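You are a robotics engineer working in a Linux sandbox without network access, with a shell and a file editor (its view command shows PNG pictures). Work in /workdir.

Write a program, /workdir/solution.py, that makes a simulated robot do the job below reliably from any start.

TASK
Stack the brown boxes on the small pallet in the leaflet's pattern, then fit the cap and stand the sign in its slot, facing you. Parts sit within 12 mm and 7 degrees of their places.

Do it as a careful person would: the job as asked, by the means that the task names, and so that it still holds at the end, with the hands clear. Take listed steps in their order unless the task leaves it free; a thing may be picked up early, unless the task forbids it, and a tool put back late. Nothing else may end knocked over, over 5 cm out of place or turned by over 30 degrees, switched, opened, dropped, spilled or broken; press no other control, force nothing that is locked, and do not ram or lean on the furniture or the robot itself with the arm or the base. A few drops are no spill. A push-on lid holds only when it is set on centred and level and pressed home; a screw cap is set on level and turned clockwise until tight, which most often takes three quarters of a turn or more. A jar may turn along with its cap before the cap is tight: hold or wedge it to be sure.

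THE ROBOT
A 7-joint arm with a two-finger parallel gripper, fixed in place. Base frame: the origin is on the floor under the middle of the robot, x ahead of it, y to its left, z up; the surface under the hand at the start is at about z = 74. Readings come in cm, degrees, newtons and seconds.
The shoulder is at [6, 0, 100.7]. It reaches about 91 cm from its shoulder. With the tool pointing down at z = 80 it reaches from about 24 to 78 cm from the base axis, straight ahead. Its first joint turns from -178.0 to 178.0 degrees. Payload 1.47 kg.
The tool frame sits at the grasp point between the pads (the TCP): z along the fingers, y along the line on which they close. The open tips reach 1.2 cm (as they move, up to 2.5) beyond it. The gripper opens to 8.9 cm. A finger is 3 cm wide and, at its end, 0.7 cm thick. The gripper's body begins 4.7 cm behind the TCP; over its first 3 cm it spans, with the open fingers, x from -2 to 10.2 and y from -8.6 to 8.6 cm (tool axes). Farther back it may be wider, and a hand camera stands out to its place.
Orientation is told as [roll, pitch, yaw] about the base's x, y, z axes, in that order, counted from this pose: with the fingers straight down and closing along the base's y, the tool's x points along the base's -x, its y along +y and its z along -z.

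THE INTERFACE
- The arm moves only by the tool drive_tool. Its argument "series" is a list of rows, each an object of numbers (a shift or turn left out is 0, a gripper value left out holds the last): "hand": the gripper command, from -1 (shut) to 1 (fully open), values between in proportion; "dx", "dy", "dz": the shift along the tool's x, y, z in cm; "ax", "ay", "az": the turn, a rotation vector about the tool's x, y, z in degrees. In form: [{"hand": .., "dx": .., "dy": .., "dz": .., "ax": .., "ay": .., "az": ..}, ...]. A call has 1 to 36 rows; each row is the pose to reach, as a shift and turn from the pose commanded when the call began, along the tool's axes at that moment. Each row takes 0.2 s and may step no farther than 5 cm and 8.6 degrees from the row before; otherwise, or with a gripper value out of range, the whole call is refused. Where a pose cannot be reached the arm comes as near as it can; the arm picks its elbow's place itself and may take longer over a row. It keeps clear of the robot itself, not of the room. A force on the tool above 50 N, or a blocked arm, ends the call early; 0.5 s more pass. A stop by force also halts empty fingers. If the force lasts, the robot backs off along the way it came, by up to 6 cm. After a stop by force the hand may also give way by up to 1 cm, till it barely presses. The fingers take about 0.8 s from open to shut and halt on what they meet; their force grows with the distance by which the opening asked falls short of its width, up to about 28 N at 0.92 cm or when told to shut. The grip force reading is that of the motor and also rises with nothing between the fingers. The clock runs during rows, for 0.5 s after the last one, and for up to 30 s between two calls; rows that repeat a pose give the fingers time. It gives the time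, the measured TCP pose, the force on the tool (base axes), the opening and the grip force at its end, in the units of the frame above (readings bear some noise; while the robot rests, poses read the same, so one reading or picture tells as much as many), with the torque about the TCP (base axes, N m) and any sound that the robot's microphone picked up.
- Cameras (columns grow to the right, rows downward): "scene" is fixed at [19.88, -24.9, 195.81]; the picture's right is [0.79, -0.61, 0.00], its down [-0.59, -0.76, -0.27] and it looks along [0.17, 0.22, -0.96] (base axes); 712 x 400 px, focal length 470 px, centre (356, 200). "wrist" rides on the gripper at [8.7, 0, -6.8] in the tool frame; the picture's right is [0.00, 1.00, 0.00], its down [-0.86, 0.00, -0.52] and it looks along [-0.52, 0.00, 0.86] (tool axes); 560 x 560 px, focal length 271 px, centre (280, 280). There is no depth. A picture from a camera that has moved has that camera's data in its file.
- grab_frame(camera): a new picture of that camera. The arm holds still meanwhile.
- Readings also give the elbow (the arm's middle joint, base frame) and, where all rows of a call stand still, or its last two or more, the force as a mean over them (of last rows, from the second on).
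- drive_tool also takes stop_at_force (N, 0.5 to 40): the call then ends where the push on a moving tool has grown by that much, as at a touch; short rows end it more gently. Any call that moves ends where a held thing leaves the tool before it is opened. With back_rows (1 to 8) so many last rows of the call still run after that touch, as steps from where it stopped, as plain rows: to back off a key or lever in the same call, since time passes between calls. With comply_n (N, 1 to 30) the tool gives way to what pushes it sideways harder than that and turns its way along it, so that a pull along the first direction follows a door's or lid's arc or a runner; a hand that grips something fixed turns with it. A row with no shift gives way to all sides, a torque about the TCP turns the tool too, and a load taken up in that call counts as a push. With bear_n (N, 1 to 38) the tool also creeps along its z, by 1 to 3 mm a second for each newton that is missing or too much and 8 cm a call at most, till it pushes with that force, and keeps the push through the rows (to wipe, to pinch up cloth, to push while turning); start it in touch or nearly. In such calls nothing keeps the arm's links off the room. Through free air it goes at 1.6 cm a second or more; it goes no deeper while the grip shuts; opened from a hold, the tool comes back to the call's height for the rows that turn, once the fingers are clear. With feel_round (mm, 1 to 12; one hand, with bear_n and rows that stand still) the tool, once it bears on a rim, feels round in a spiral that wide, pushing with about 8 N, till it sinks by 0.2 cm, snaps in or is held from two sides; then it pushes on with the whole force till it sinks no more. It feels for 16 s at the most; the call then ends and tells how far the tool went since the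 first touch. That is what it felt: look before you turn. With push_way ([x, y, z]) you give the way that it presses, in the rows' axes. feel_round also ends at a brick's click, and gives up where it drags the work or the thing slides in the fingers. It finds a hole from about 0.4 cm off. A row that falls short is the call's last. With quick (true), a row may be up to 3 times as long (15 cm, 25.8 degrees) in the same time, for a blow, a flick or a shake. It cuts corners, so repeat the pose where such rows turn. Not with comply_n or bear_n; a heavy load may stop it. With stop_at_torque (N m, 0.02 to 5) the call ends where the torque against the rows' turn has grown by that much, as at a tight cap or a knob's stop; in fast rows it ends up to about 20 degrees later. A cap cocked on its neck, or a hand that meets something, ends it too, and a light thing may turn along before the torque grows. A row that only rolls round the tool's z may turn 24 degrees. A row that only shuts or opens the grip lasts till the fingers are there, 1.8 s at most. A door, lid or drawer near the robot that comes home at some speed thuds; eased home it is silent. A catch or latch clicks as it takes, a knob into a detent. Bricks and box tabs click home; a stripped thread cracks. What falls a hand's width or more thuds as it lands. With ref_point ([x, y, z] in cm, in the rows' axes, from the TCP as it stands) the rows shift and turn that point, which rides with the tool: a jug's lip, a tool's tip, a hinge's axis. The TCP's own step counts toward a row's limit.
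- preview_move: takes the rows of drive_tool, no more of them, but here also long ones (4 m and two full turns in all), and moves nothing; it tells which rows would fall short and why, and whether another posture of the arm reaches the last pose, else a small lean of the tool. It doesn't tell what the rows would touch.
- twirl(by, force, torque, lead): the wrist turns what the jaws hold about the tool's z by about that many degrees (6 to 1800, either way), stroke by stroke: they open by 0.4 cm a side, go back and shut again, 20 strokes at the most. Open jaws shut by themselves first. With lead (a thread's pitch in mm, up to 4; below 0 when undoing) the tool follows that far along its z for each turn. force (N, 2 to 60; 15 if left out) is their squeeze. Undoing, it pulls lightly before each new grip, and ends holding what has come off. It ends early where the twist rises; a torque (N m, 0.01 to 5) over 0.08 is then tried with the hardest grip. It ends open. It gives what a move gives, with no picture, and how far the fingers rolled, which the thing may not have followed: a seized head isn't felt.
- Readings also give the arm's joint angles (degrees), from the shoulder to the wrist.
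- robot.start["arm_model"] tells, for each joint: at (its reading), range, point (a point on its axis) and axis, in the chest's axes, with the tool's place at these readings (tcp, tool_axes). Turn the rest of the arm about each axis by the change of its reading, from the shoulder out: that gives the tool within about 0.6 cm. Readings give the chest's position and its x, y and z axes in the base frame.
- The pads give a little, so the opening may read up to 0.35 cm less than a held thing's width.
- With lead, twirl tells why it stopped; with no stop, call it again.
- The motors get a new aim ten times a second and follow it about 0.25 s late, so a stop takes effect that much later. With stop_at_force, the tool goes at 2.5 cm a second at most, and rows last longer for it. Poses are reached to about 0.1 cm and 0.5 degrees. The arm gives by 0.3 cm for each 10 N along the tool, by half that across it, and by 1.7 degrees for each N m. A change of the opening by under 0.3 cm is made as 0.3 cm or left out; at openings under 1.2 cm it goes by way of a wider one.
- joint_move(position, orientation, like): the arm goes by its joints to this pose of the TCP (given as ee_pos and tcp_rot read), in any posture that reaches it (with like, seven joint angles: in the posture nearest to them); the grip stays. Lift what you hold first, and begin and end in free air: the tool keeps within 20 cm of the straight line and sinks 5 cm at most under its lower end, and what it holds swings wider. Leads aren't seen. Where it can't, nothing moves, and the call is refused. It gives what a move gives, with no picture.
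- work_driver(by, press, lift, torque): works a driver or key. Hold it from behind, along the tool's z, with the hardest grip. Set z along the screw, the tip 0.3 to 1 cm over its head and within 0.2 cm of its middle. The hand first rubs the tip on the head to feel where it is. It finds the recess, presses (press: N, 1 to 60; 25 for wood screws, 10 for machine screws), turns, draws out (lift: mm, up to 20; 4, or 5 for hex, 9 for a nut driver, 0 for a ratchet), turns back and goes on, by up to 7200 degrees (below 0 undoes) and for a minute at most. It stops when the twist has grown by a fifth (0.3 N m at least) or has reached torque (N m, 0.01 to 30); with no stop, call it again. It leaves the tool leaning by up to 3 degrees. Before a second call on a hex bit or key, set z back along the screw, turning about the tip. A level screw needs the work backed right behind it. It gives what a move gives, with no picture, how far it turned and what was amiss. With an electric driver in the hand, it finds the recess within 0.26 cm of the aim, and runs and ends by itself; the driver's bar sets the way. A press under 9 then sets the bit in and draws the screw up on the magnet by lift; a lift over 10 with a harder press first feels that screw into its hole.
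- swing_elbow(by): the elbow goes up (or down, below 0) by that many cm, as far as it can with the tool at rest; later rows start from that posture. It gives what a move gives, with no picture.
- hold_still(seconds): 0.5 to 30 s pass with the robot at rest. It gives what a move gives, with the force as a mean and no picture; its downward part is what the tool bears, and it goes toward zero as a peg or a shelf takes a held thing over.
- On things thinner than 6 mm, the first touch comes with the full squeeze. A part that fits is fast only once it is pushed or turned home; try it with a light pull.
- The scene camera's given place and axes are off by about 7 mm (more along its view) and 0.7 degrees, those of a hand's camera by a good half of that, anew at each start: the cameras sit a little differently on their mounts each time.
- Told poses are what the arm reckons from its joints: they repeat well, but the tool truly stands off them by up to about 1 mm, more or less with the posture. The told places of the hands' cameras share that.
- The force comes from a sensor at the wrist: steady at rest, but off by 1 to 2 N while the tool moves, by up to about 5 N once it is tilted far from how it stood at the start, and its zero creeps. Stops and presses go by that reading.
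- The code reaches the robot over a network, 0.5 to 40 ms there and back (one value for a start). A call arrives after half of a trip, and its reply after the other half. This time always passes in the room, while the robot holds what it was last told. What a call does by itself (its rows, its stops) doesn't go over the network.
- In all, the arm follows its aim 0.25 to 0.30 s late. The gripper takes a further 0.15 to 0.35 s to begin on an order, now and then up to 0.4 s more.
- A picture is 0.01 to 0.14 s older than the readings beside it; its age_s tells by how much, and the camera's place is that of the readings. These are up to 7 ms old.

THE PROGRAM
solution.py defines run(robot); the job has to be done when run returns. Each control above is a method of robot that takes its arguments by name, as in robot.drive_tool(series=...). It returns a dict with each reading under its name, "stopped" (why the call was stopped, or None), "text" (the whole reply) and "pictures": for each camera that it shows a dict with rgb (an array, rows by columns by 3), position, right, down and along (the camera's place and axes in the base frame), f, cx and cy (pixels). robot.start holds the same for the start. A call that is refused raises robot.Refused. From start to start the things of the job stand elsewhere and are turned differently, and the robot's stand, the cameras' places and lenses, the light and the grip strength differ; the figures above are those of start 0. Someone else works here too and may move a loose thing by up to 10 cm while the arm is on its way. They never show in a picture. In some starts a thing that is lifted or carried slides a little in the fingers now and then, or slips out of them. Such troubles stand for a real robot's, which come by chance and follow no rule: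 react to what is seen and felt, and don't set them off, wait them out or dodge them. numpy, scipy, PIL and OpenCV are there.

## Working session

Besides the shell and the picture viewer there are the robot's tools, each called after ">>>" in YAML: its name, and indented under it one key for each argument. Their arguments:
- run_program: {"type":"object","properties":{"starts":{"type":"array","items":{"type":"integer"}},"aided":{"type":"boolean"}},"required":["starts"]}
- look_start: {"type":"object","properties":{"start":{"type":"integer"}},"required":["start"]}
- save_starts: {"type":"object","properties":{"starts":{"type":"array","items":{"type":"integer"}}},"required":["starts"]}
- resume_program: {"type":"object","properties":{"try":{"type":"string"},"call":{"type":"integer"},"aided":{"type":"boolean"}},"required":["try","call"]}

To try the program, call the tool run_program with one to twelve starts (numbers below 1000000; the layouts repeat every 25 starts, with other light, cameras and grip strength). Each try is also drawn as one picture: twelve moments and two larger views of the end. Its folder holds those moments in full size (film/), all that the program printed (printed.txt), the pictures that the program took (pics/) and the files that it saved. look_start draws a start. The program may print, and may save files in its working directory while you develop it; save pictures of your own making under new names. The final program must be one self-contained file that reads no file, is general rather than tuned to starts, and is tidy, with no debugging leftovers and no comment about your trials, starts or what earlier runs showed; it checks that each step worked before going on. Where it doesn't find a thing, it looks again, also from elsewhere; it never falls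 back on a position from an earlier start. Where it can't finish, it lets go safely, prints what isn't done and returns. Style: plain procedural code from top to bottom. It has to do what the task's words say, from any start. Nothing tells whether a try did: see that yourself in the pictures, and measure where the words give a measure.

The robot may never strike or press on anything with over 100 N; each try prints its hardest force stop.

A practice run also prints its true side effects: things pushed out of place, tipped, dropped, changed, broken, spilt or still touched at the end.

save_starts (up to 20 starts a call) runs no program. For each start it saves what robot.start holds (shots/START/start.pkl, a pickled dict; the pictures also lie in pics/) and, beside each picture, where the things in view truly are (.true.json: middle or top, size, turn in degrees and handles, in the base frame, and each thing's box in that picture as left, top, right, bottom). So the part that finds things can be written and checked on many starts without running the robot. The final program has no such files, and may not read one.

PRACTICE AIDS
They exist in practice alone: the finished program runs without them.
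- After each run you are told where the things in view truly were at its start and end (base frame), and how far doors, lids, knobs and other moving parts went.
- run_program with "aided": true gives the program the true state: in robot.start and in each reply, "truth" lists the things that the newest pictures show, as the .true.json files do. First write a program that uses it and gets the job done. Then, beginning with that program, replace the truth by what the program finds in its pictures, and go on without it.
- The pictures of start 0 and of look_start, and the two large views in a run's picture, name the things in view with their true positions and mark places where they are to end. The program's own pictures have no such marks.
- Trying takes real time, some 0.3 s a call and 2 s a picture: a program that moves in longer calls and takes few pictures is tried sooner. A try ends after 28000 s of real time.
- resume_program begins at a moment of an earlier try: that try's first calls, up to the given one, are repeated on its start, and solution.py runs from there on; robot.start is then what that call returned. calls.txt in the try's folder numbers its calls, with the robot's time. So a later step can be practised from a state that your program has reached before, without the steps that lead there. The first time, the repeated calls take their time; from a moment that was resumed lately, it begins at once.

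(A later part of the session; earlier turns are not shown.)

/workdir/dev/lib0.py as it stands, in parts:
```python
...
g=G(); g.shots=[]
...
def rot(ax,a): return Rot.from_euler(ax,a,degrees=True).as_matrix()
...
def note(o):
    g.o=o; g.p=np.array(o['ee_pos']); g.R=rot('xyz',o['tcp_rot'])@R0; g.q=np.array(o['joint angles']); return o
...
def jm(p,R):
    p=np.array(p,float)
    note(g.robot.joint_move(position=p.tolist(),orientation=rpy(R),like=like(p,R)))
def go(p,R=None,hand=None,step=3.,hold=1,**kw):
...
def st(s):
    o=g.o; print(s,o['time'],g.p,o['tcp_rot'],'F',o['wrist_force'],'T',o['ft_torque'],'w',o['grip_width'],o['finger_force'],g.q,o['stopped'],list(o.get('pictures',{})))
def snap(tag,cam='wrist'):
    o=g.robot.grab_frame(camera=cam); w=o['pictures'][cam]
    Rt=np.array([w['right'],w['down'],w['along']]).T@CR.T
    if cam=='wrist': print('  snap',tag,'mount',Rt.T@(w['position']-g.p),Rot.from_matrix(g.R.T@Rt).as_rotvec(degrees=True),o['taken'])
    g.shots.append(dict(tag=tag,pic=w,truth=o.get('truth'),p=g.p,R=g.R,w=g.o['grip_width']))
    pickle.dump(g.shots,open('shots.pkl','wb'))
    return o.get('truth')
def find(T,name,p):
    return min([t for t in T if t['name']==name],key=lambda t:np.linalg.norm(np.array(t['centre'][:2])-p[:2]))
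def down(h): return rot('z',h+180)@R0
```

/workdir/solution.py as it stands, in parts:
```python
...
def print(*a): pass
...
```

View /workdir/pics/m.png

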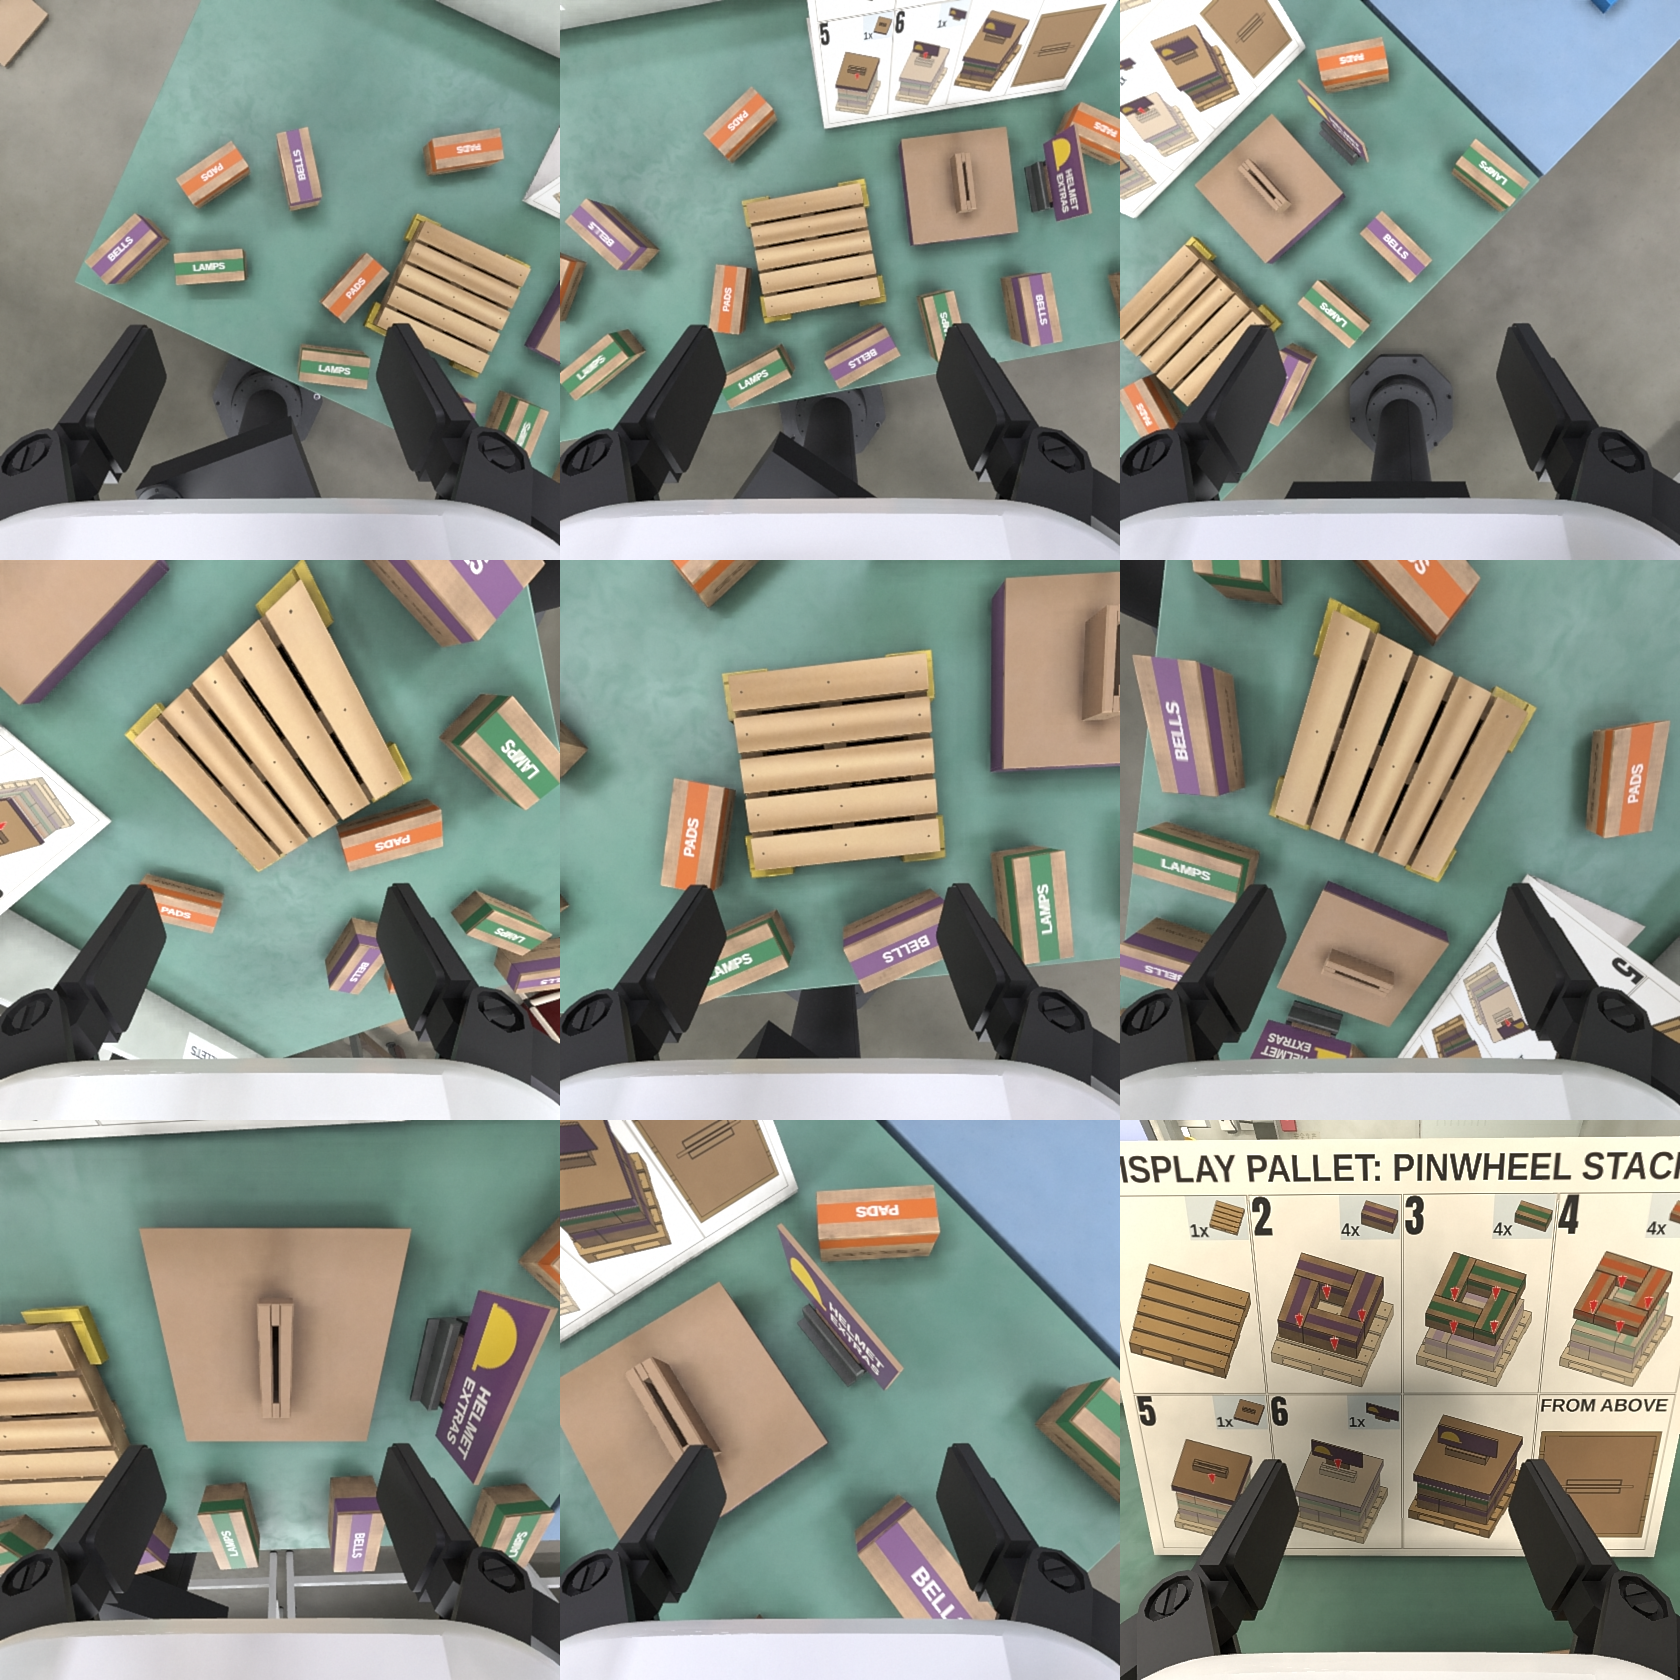

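```bash
cd /workdir; cat > t.py <<'E'
import json,numpy as np
L=[]
for s in range(25):
    for t in json.load(open(f'shots/{s}/pics/000_scene.true.json'))['things']:
        p=t['centre']; r=np.hypot(p[0]-6,p[1]); az=np.degrees(np.arctan2(p[1],p[0]-6))
        if 'box' in t['name'] and r>74: L.append((round(r,1),s,t['name'][:3],round(abs((t['yaw']-az+90)%180-90))))
print(' '.join('%.1f/s%d/%s/%d'%l for l in sorted(L)))
E
python3 t.py; cat dev/lib0.py - > solution.py <<'E'
def pose(h,t): return rot('z',h)@rot('y',-t)@down(0)
def run(robot):
    g.robot=robot; note(robot.start)
    go(g.p,hand=-1,hold=0); st('shut')
    c=np.array([92.8,7.5,77.2]); u=rot('z',101)[:,0]; v=rot('z',11)[:,0]
    tip=c-1.0*u-0.8*v
    R=pose(-3,45)
    p=tip-R@[-1.0,0,2.45]
    jm(p+[-8,0,14],R); st('j')
    go(p+[0,0,1.5],R); st('over'); snap('over')
    go(p-[0,0,1],R,stop_at_force=3,step=.2); st('touch'); snap('t')
    go(g.p,R,bear_n=4,push_way=(R.T@[0,0,-1]).tolist(),hold=3); st('bear')
    go(g.p-3*u-2*v,R,bear_n=4,push_way=(R.T@[0,0,-1]).tolist(),step=.4); st('drag'); t=snap('d'); print(find(t,'pad box',c))
    go(g.p-5*u-3*v,R,bear_n=4,push_way=(R.T@[0,0,-1]).tolist(),step=.4); st('drag'); t=snap('d'); print(find(t,'pad box',c))
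    go(g.p+[0,0,5],R); t=snap('d'); print(find(t,'pad box',c))
E
```

```text
74.1/s2/lam/74 74.6/s0/lam/20 74.6/s13/bel/35 75.5/s12/lam/44 75.8/s14/pad/10 76.0/s11/lam/9 76.0/s21/lam/53 76.3/s6/pad/45 77.1/s13/pad/22 77.1/s16/lam/16 77.2/s15/lam/81 77.2/s17/bel/13 77.2/s23/lam/2 77.7/s9/bel/70 78.3/s8/lam/76 78.6/s1/pad/58 79.3/s18/lam/9 79.4/s16/lam/30 79.9/s7/bel/83 80.2/s10/pad/21 80.4/s4/lam/84 80.4/s7/pad/78 80.8/s3/pad/72 81.2/s9/lam/12 81.3/s15/pad/13 81.6/s17/pad/62 82.1/s8/lam/48 83.6/s20/bel/13 86.9/s16/bel/27 87.1/s1/pad/84
```

>>> run_program:
  starts: [101]
  aided: true

```text
start 101: the program ran to its end; ended at 18 s after 13 calls; force stops 0; side effects: none; picture: runs/007_start101/film.png
truly, at the start (base frame, cm): bell box middle [39.9, 19.1, 76.6], turned 154.0 degrees; bell box middle [32.7, 63.6, 76.6], turned 82.0 degrees; bell box middle [62.1, 0.4, 76.6], turned -135.0 degrees; bell box middle [2.0, 61.1, 76.6], turned 23.0 degrees; lamp box middle [26.9, 31.3, 76.1], turned -27.0 degrees; lamp box middle [13.7, 53.8, 76.1], turned -16.0 degrees; lamp box middle [51.4, 10.6, 76.1], turned 49.0 degrees; lamp box middle [73.9, -15.0, 76.1], turned 51.0 degrees; pad box middle [34.8, 42.4, 75.6], turned 28.0 degrees; pad box middle [59.7, 57.4, 75.6], turned 169.0 degrees; pad box middle [19.3, 68.2, 75.6], turned -166.0 degrees; pad box middle [92.8, 7.5, 75.6], turned 101.0 degrees; pallet cap middle [72.1, 21.6, 76.3], turned -138.0 degrees; header sign middle [81.0, 9.6, 78.5], turned 45.0 degrees; small pallet middle [49.5, 35.4, 75.5], turned -45.0 degrees
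truly, at the end (base frame, cm): bell box middle [39.9, 19.1, 76.6], turned 154.0 degrees; bell box middle [32.7, 63.6, 76.6], turned 82.0 degrees; bell box middle [62.1, 0.4, 76.6], turned -135.0 degrees; bell box middle [2.0, 61.1, 76.6], turned 23.0 degrees; lamp box middle [26.9, 31.3, 76.1], turned -27.0 degrees; lamp box middle [13.7, 53.8, 76.1], turned -16.0 degrees; lamp box middle [73.9, -15.0, 76.1], turned 51.0 degrees; pad box middle [34.8, 42.4, 75.6], turned 28.0 degrees; pad box middle [59.7, 57.4, 75.6], turned 169.0 degrees; pad box middle [19.3, 68.2, 75.6], turned -166.0 degrees; pad box middle [89.5, -1.1, 75.6], turned 100.0 degrees; pallet cap middle [72.1, 21.6, 76.3], turned -138.0 degrees; header sign middle [81.0, 9.6, 78.5], turned 45.0 degrees; buckle packet middle [114.6, -26.8, 74.8], turned 48.0 degrees; leaflet middle [89.4, 37.7, 87.3], turned -46.0 degrees
shut 1.8 [ 37.84  10.06 109.42] [0.1, 0.1, -0.1] F [0.0, 0.1, 0.1] T [-0.02, 0.01, 0.0] w 0.0 22.6 [  66.   -35.7  -33.8  121.3  -18.8   89.6 -142.3] None []
j 4.9 [83.18  6.37 93.64] [-0.2, 45.0, 177.1] F [0.0, 2.0, 0.3] T [-0.22, 0.04, -0.22] w 0.0 22.7 [ 36.2  47.7 -38.9  83.4  50.2  16.3 -22.1] None []
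over 6.7 [91.16  6.36 81.07] [0.1, 44.8, 176.8] F [-0.3, 1.4, 0.7] T [-0.15, 0.04, -0.15] w 0.0 22.2 [ 21.2  78.4 -36.3  45.7  46.4  20.3  -8.6] None []
  snap over mount [ 8.748 -0.063 -6.718] [-0.016 -0.022  0.025] 
touch 9.1 [91.21  6.4  80.06] [0.1, 45.0, 176.8] F [-0.5, 1.3, 1.4] T [-0.15, 0.06, -0.14] w 0.0 21.9 [ 20.7  79.9 -35.8  44.5  46.2  19.4  -8.3] stopped in row 9: the force on the tool changed by as much as was asked; the commanded pose now lies on the row's line, as far along as the tool got []
  snap t mount [ 8.756 -0.021 -6.716] [ 0.021  0.007 -0.003] 
bear 10.5 [91.25  6.51 80.03] [0.1, 45.2, 177.3] F [-1.4, 0.7, 4.3] T [-0.15, 0.09, -0.15] w 0.0 21.8 [ 20.6  79.8 -35.3  44.5  46.3  19.1  -9.2] None []
drag 13.3 [89.88  3.35 80.02] [-0.1, 45.3, 177.3] F [0.6, 2.6, 4.1] T [-0.12, 0.0, -0.14] w 0.0 22.0 [ 19.5  73.5 -29.   54.8  49.5  13.9 -19.9] None []
  snap d mount [ 8.747 -0.017 -6.785] [-0.001 -0.005  0.016] 
{'name': 'pad box', 'centre': [91.5, 4.5, 75.6], 'size': [11.0, 5.0, 3.2], 'yaw': 101.0, 'tilt': 0, 'foot_top_z': [74.0, 77.2]}
drag 17.1 [87.81 -2.35 80.03] [0.2, 44.8, 176.7] F [0.6, 1.6, 2.8] T [-0.1, 0.02, -0.11] w 0.0 21.9 [ 14.3  66.5 -21.4  64.5  52.4   9.6 -32.1] None []
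  snap d mount [ 8.756 -0.043 -6.751] [ 0.053 -0.017 -0.023] 
{'name': 'pad box', 'centre': [89.5, -1.1, 75.6], 'size': [11.0, 5.0, 3.2], 'yaw': 100.0, 'tilt': 0, 'foot_top_z': [74.0, 77.2]}
  snap d mount [ 8.804 -0.067 -6.758] [ 0.017 -0.017 -0.025] 
{'name': 'pad box', 'centre': [89.5, -1.1, 75.6], 'size': [11.0, 5.0, 3.2], 'yaw': 100.0, 'tilt': 0, 'foot_top_z': [74.0, 77.2]}
```

```bash
cd /workdir; cat > t.py <<'E'
import pickle,numpy as np,cv2,json
from PIL import Image
from scipy.spatial.transform import Rotation as Rot
def crop(f,box,s):
    return Image.open(f).convert('RGB').crop(box).resize(((box[2]-box[0])*s,(box[3]-box[1])*s),Image.BICUBIC)
import glob
a=crop('runs/004_start0/pics/018_wrist.png',(195,135,375,245),5)
f=sorted(glob.glob('runs/006_start101/pics/*wrist.png'))
b=crop(f[-2],(235,160,325,310),6)
c=crop(f[-2],(400,160,560,370),4)
d=crop('runs/004_start0/pics/016_wrist.png',(215,245,355,300),6)
M=Image.new('RGB',(1450,1250));M.paste(a,(0,0));M.paste(b,(905,0));M.paste(d,(0,555));M.paste(c.rotate(90,expand=True).crop((0,270,840,640)),(0,885))
M.save('pics/m.png')
E
python3 t.py
```

```text
(no output)
```

View /workdir/pics/m.png

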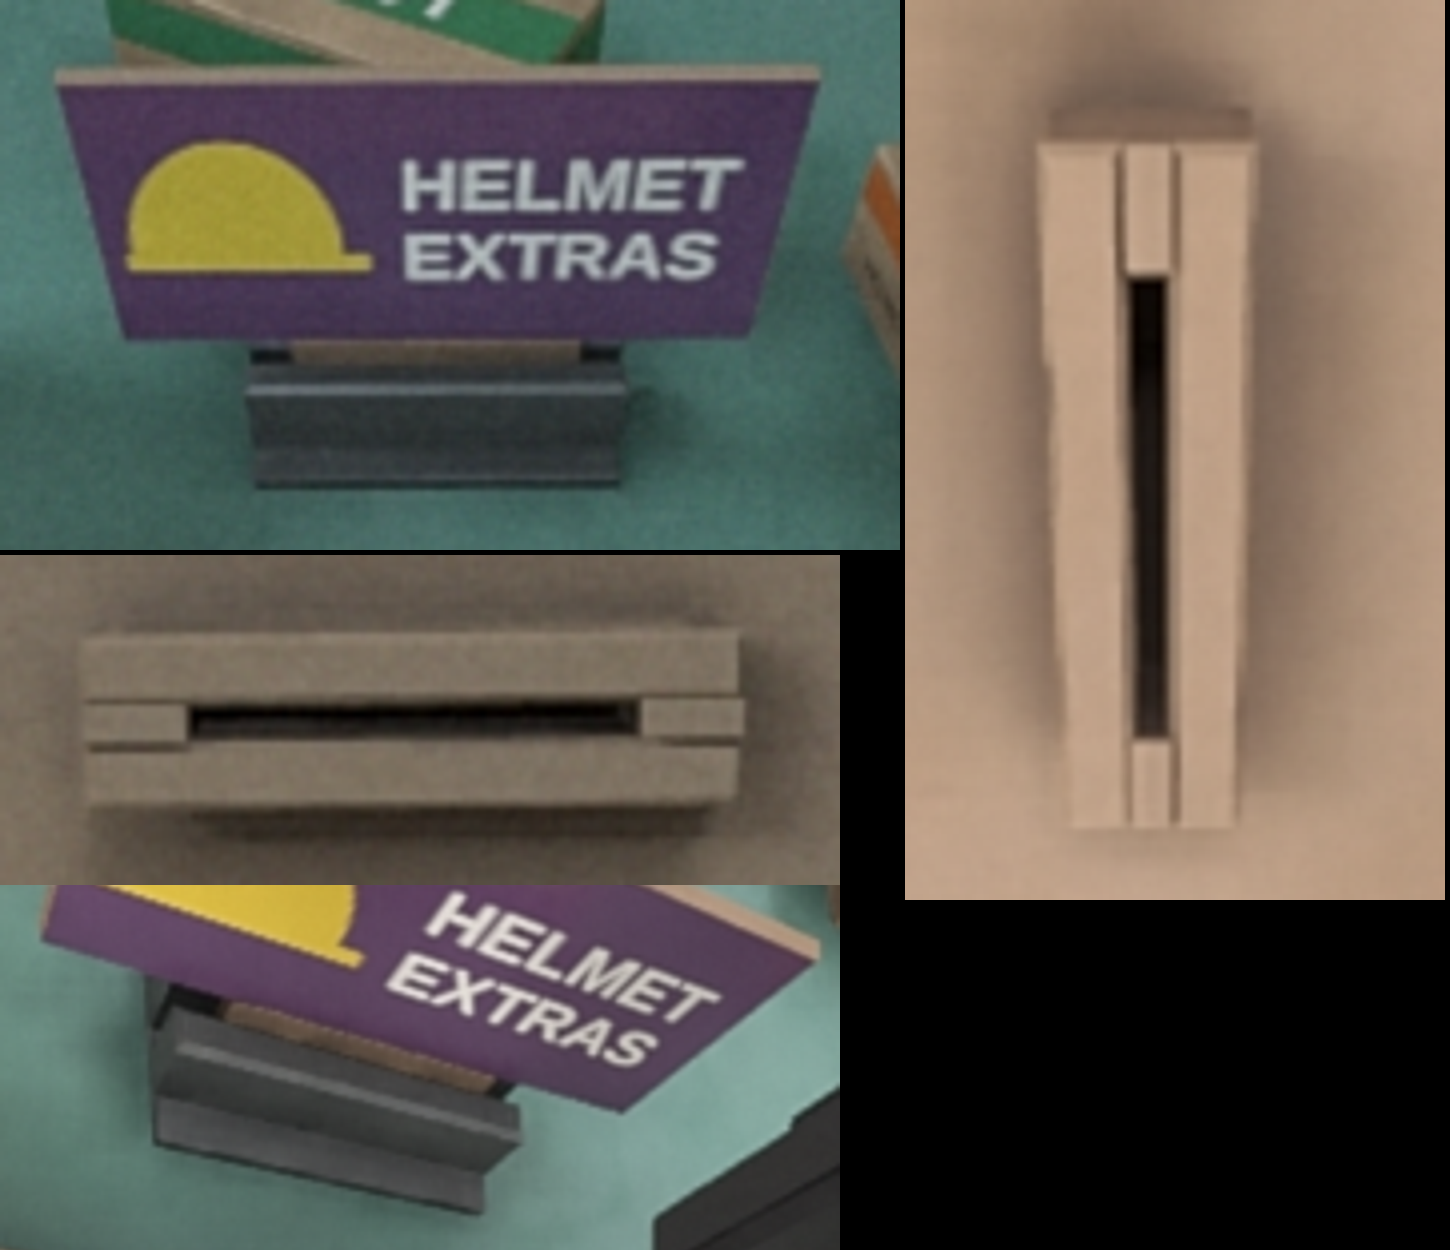

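```bash
cd /workdir; cat > t.py <<'E'
import pickle,numpy as np,cv2,json,glob
from PIL import Image
from scipy.spatial.transform import Rotation as Rot
from scipy.optimize import minimize
from scipy.ndimage import map_coordinates as mc
np.set_printoptions(precision=2,suppress=True,linewidth=200)
def rot(ax,a): return Rot.from_euler(ax,a,degrees=True).as_matrix()
def proj(w,X,x):
    R=np.array([w['right'],w['down'],w['along']]).T@Rot.from_rotvec(x[3:]/30).as_matrix()
    c=(X-w['position'])@R-x[:3]; return c[:,:2]/c[:,2:]*w['f']+[w['cx']-.5,w['cy']-.5]
def pts(t,L): return np.array(t['centre'])+np.c_[L,np.full(len(L),t['size'][2]/2)]@rot('z',t['yaw']).T
E=np.array([(x,y) for x in np.linspace(-5,5,11) for y in (-2.5,-1.05,1.05,2.5)]+[(x,y) for x in (-5.5,5.5) for y in np.linspace(-2,2,7)])
S=np.array([(x,y) for x in (-4.6,-4,-3.4,3.4,4,4.6) for y in (-.4,0,.4)])
B=np.array([(x,y) for x in np.linspace(-4.5,4.5,7) for y in (-1.8,1.8)])
out=[]
for s in range(25):
    w=pickle.load(open(f'shots/{s}/start.pkl','rb'))['pictures']['wrist']; A=json.load(open(f'shots/{s}/pics/000_wrist.true.json'))['things']
    T=[t for t in A if t['name'].endswith(' box') and t['size'][0]==11]
    T=[t for t in T if (lambda u:(u.min()>5) and u[:,0].max()<555 and u[:,1].max()<320)(proj(w,pts(t,E),np.zeros(6)))]
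    if not T: continue
    X=np.vstack([pts(t,E) for t in T]); im=w['rgb'].astype('f'); x=np.zeros(6)
    for sg in (3,2,1):
        b=cv2.GaussianBlur(im,(0,0),1); G=cv2.GaussianBlur(np.sqrt((cv2.Sobel(b,-1,1,0)**2+cv2.Sobel(b,-1,0,1)**2).sum(2)),(0,0),sg)
        x=minimize(lambda x:-mc(G,proj(w,X,x).T[::-1],order=1).mean()+3*x@x,x,method='Powell').x
    def col(X):
        u=proj(w,X,x).round().astype(int).clip(0,559); return np.median(im[u[:,1],u[:,0]],0)
    g=np.array([(a,b,74.) for a in range(0,90,2) for b in range(-70,80,2)]); u=proj(w,g,x)
    d=np.min([np.linalg.norm(g[:,:2]-t['centre'][:2],axis=1) for t in T],0)
    tab=col(g[(d>7)&(d<11)&(u.min(1)>0)&(u[:,0]<559)&(u[:,1]<320)])
    wh=np.median(im[530:555,200:360].reshape(-1,3),0)
    out+=[(s,'table',tab),(s,'white',wh)]
    for t in T: out+=[(s,t['name'][:-4],col(pts(t,S))),(s,'brown',col(pts(t,B)))]
    for t in A:
        if t['name']=='small pallet' and t['box'][3]<330: out+=[(s,'wood',col(pts(t,np.array([(a,b) for a in (-6,-3,3,6) for b in (-8,-4,0,4,8)]))))]
pickle.dump(out,open('dev/cols.pkl','wb'))
P=np.full((700,1400,3),255,np.uint8)
ch=lambda c:np.array([np.log(c[0]/c[1]),np.log(c[2]/c[1])])
for s,k,c in out:
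    br=np.mean([ch(c2+8) for s2,k2,c2 in out if s2==s and k2=='brown'],0)
    for j,v in enumerate((ch(c+8),ch(c+8)-br)):
        cv2.circle(P,(int(j*700+400+v[0]*300),int(400-v[1]*400)),4,tuple(float(a) for a in (c if k not in('white','wood') else {'white':(0,0,0),'wood':(230,220,0)}[k])),-1)
for j in (0,1):
    for v in np.arange(-1,1.01,.2): cv2.line(P,(int(j*700+400+v*300),0),(int(j*700+400+v*300),700),(0,0,0) if abs(v)<.01 else (210,210,210),1); cv2.line(P,(0,int(400-v*400)),(1400,int(400-v*400)),(0,0,0) if abs(v)<.01 else (210,210,210),1)
Image.fromarray(P).save('pics/m.png')
for k in ('brown','bell','lamp','pad','table','wood','white'):
    C=np.array([c for s,k2,c in out if k2==k]); print(k,len(C),np.median(C,0),C.min(0),C.max(0))
E
python3 t.py
```

```text
brown 82 [189.5  161.25 130.5 ] [120.  100.   80.5] [255.  236.5 193. ]
bell 29 [141.  109.5 141. ] [86. 67. 96.] [219.  174.5 210.5]
lamp 26 [ 95.75 152.25 105.25] [56. 95. 63.] [142.5 210.  158. ]
pad 27 [214. 119.  70.] [161.  85.  40.] [255. 182. 133.]
table 25 [113. 144. 128.] [75.  98.5 82. ] [174.5 215.  191.5]
wood 11 [215.5 177.5 137.5] [146.5 133.5 105. ] [250.  214.5 169. ]
white 25 [202. 199. 194.] [130. 135. 110.] [255. 255. 255.]
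```

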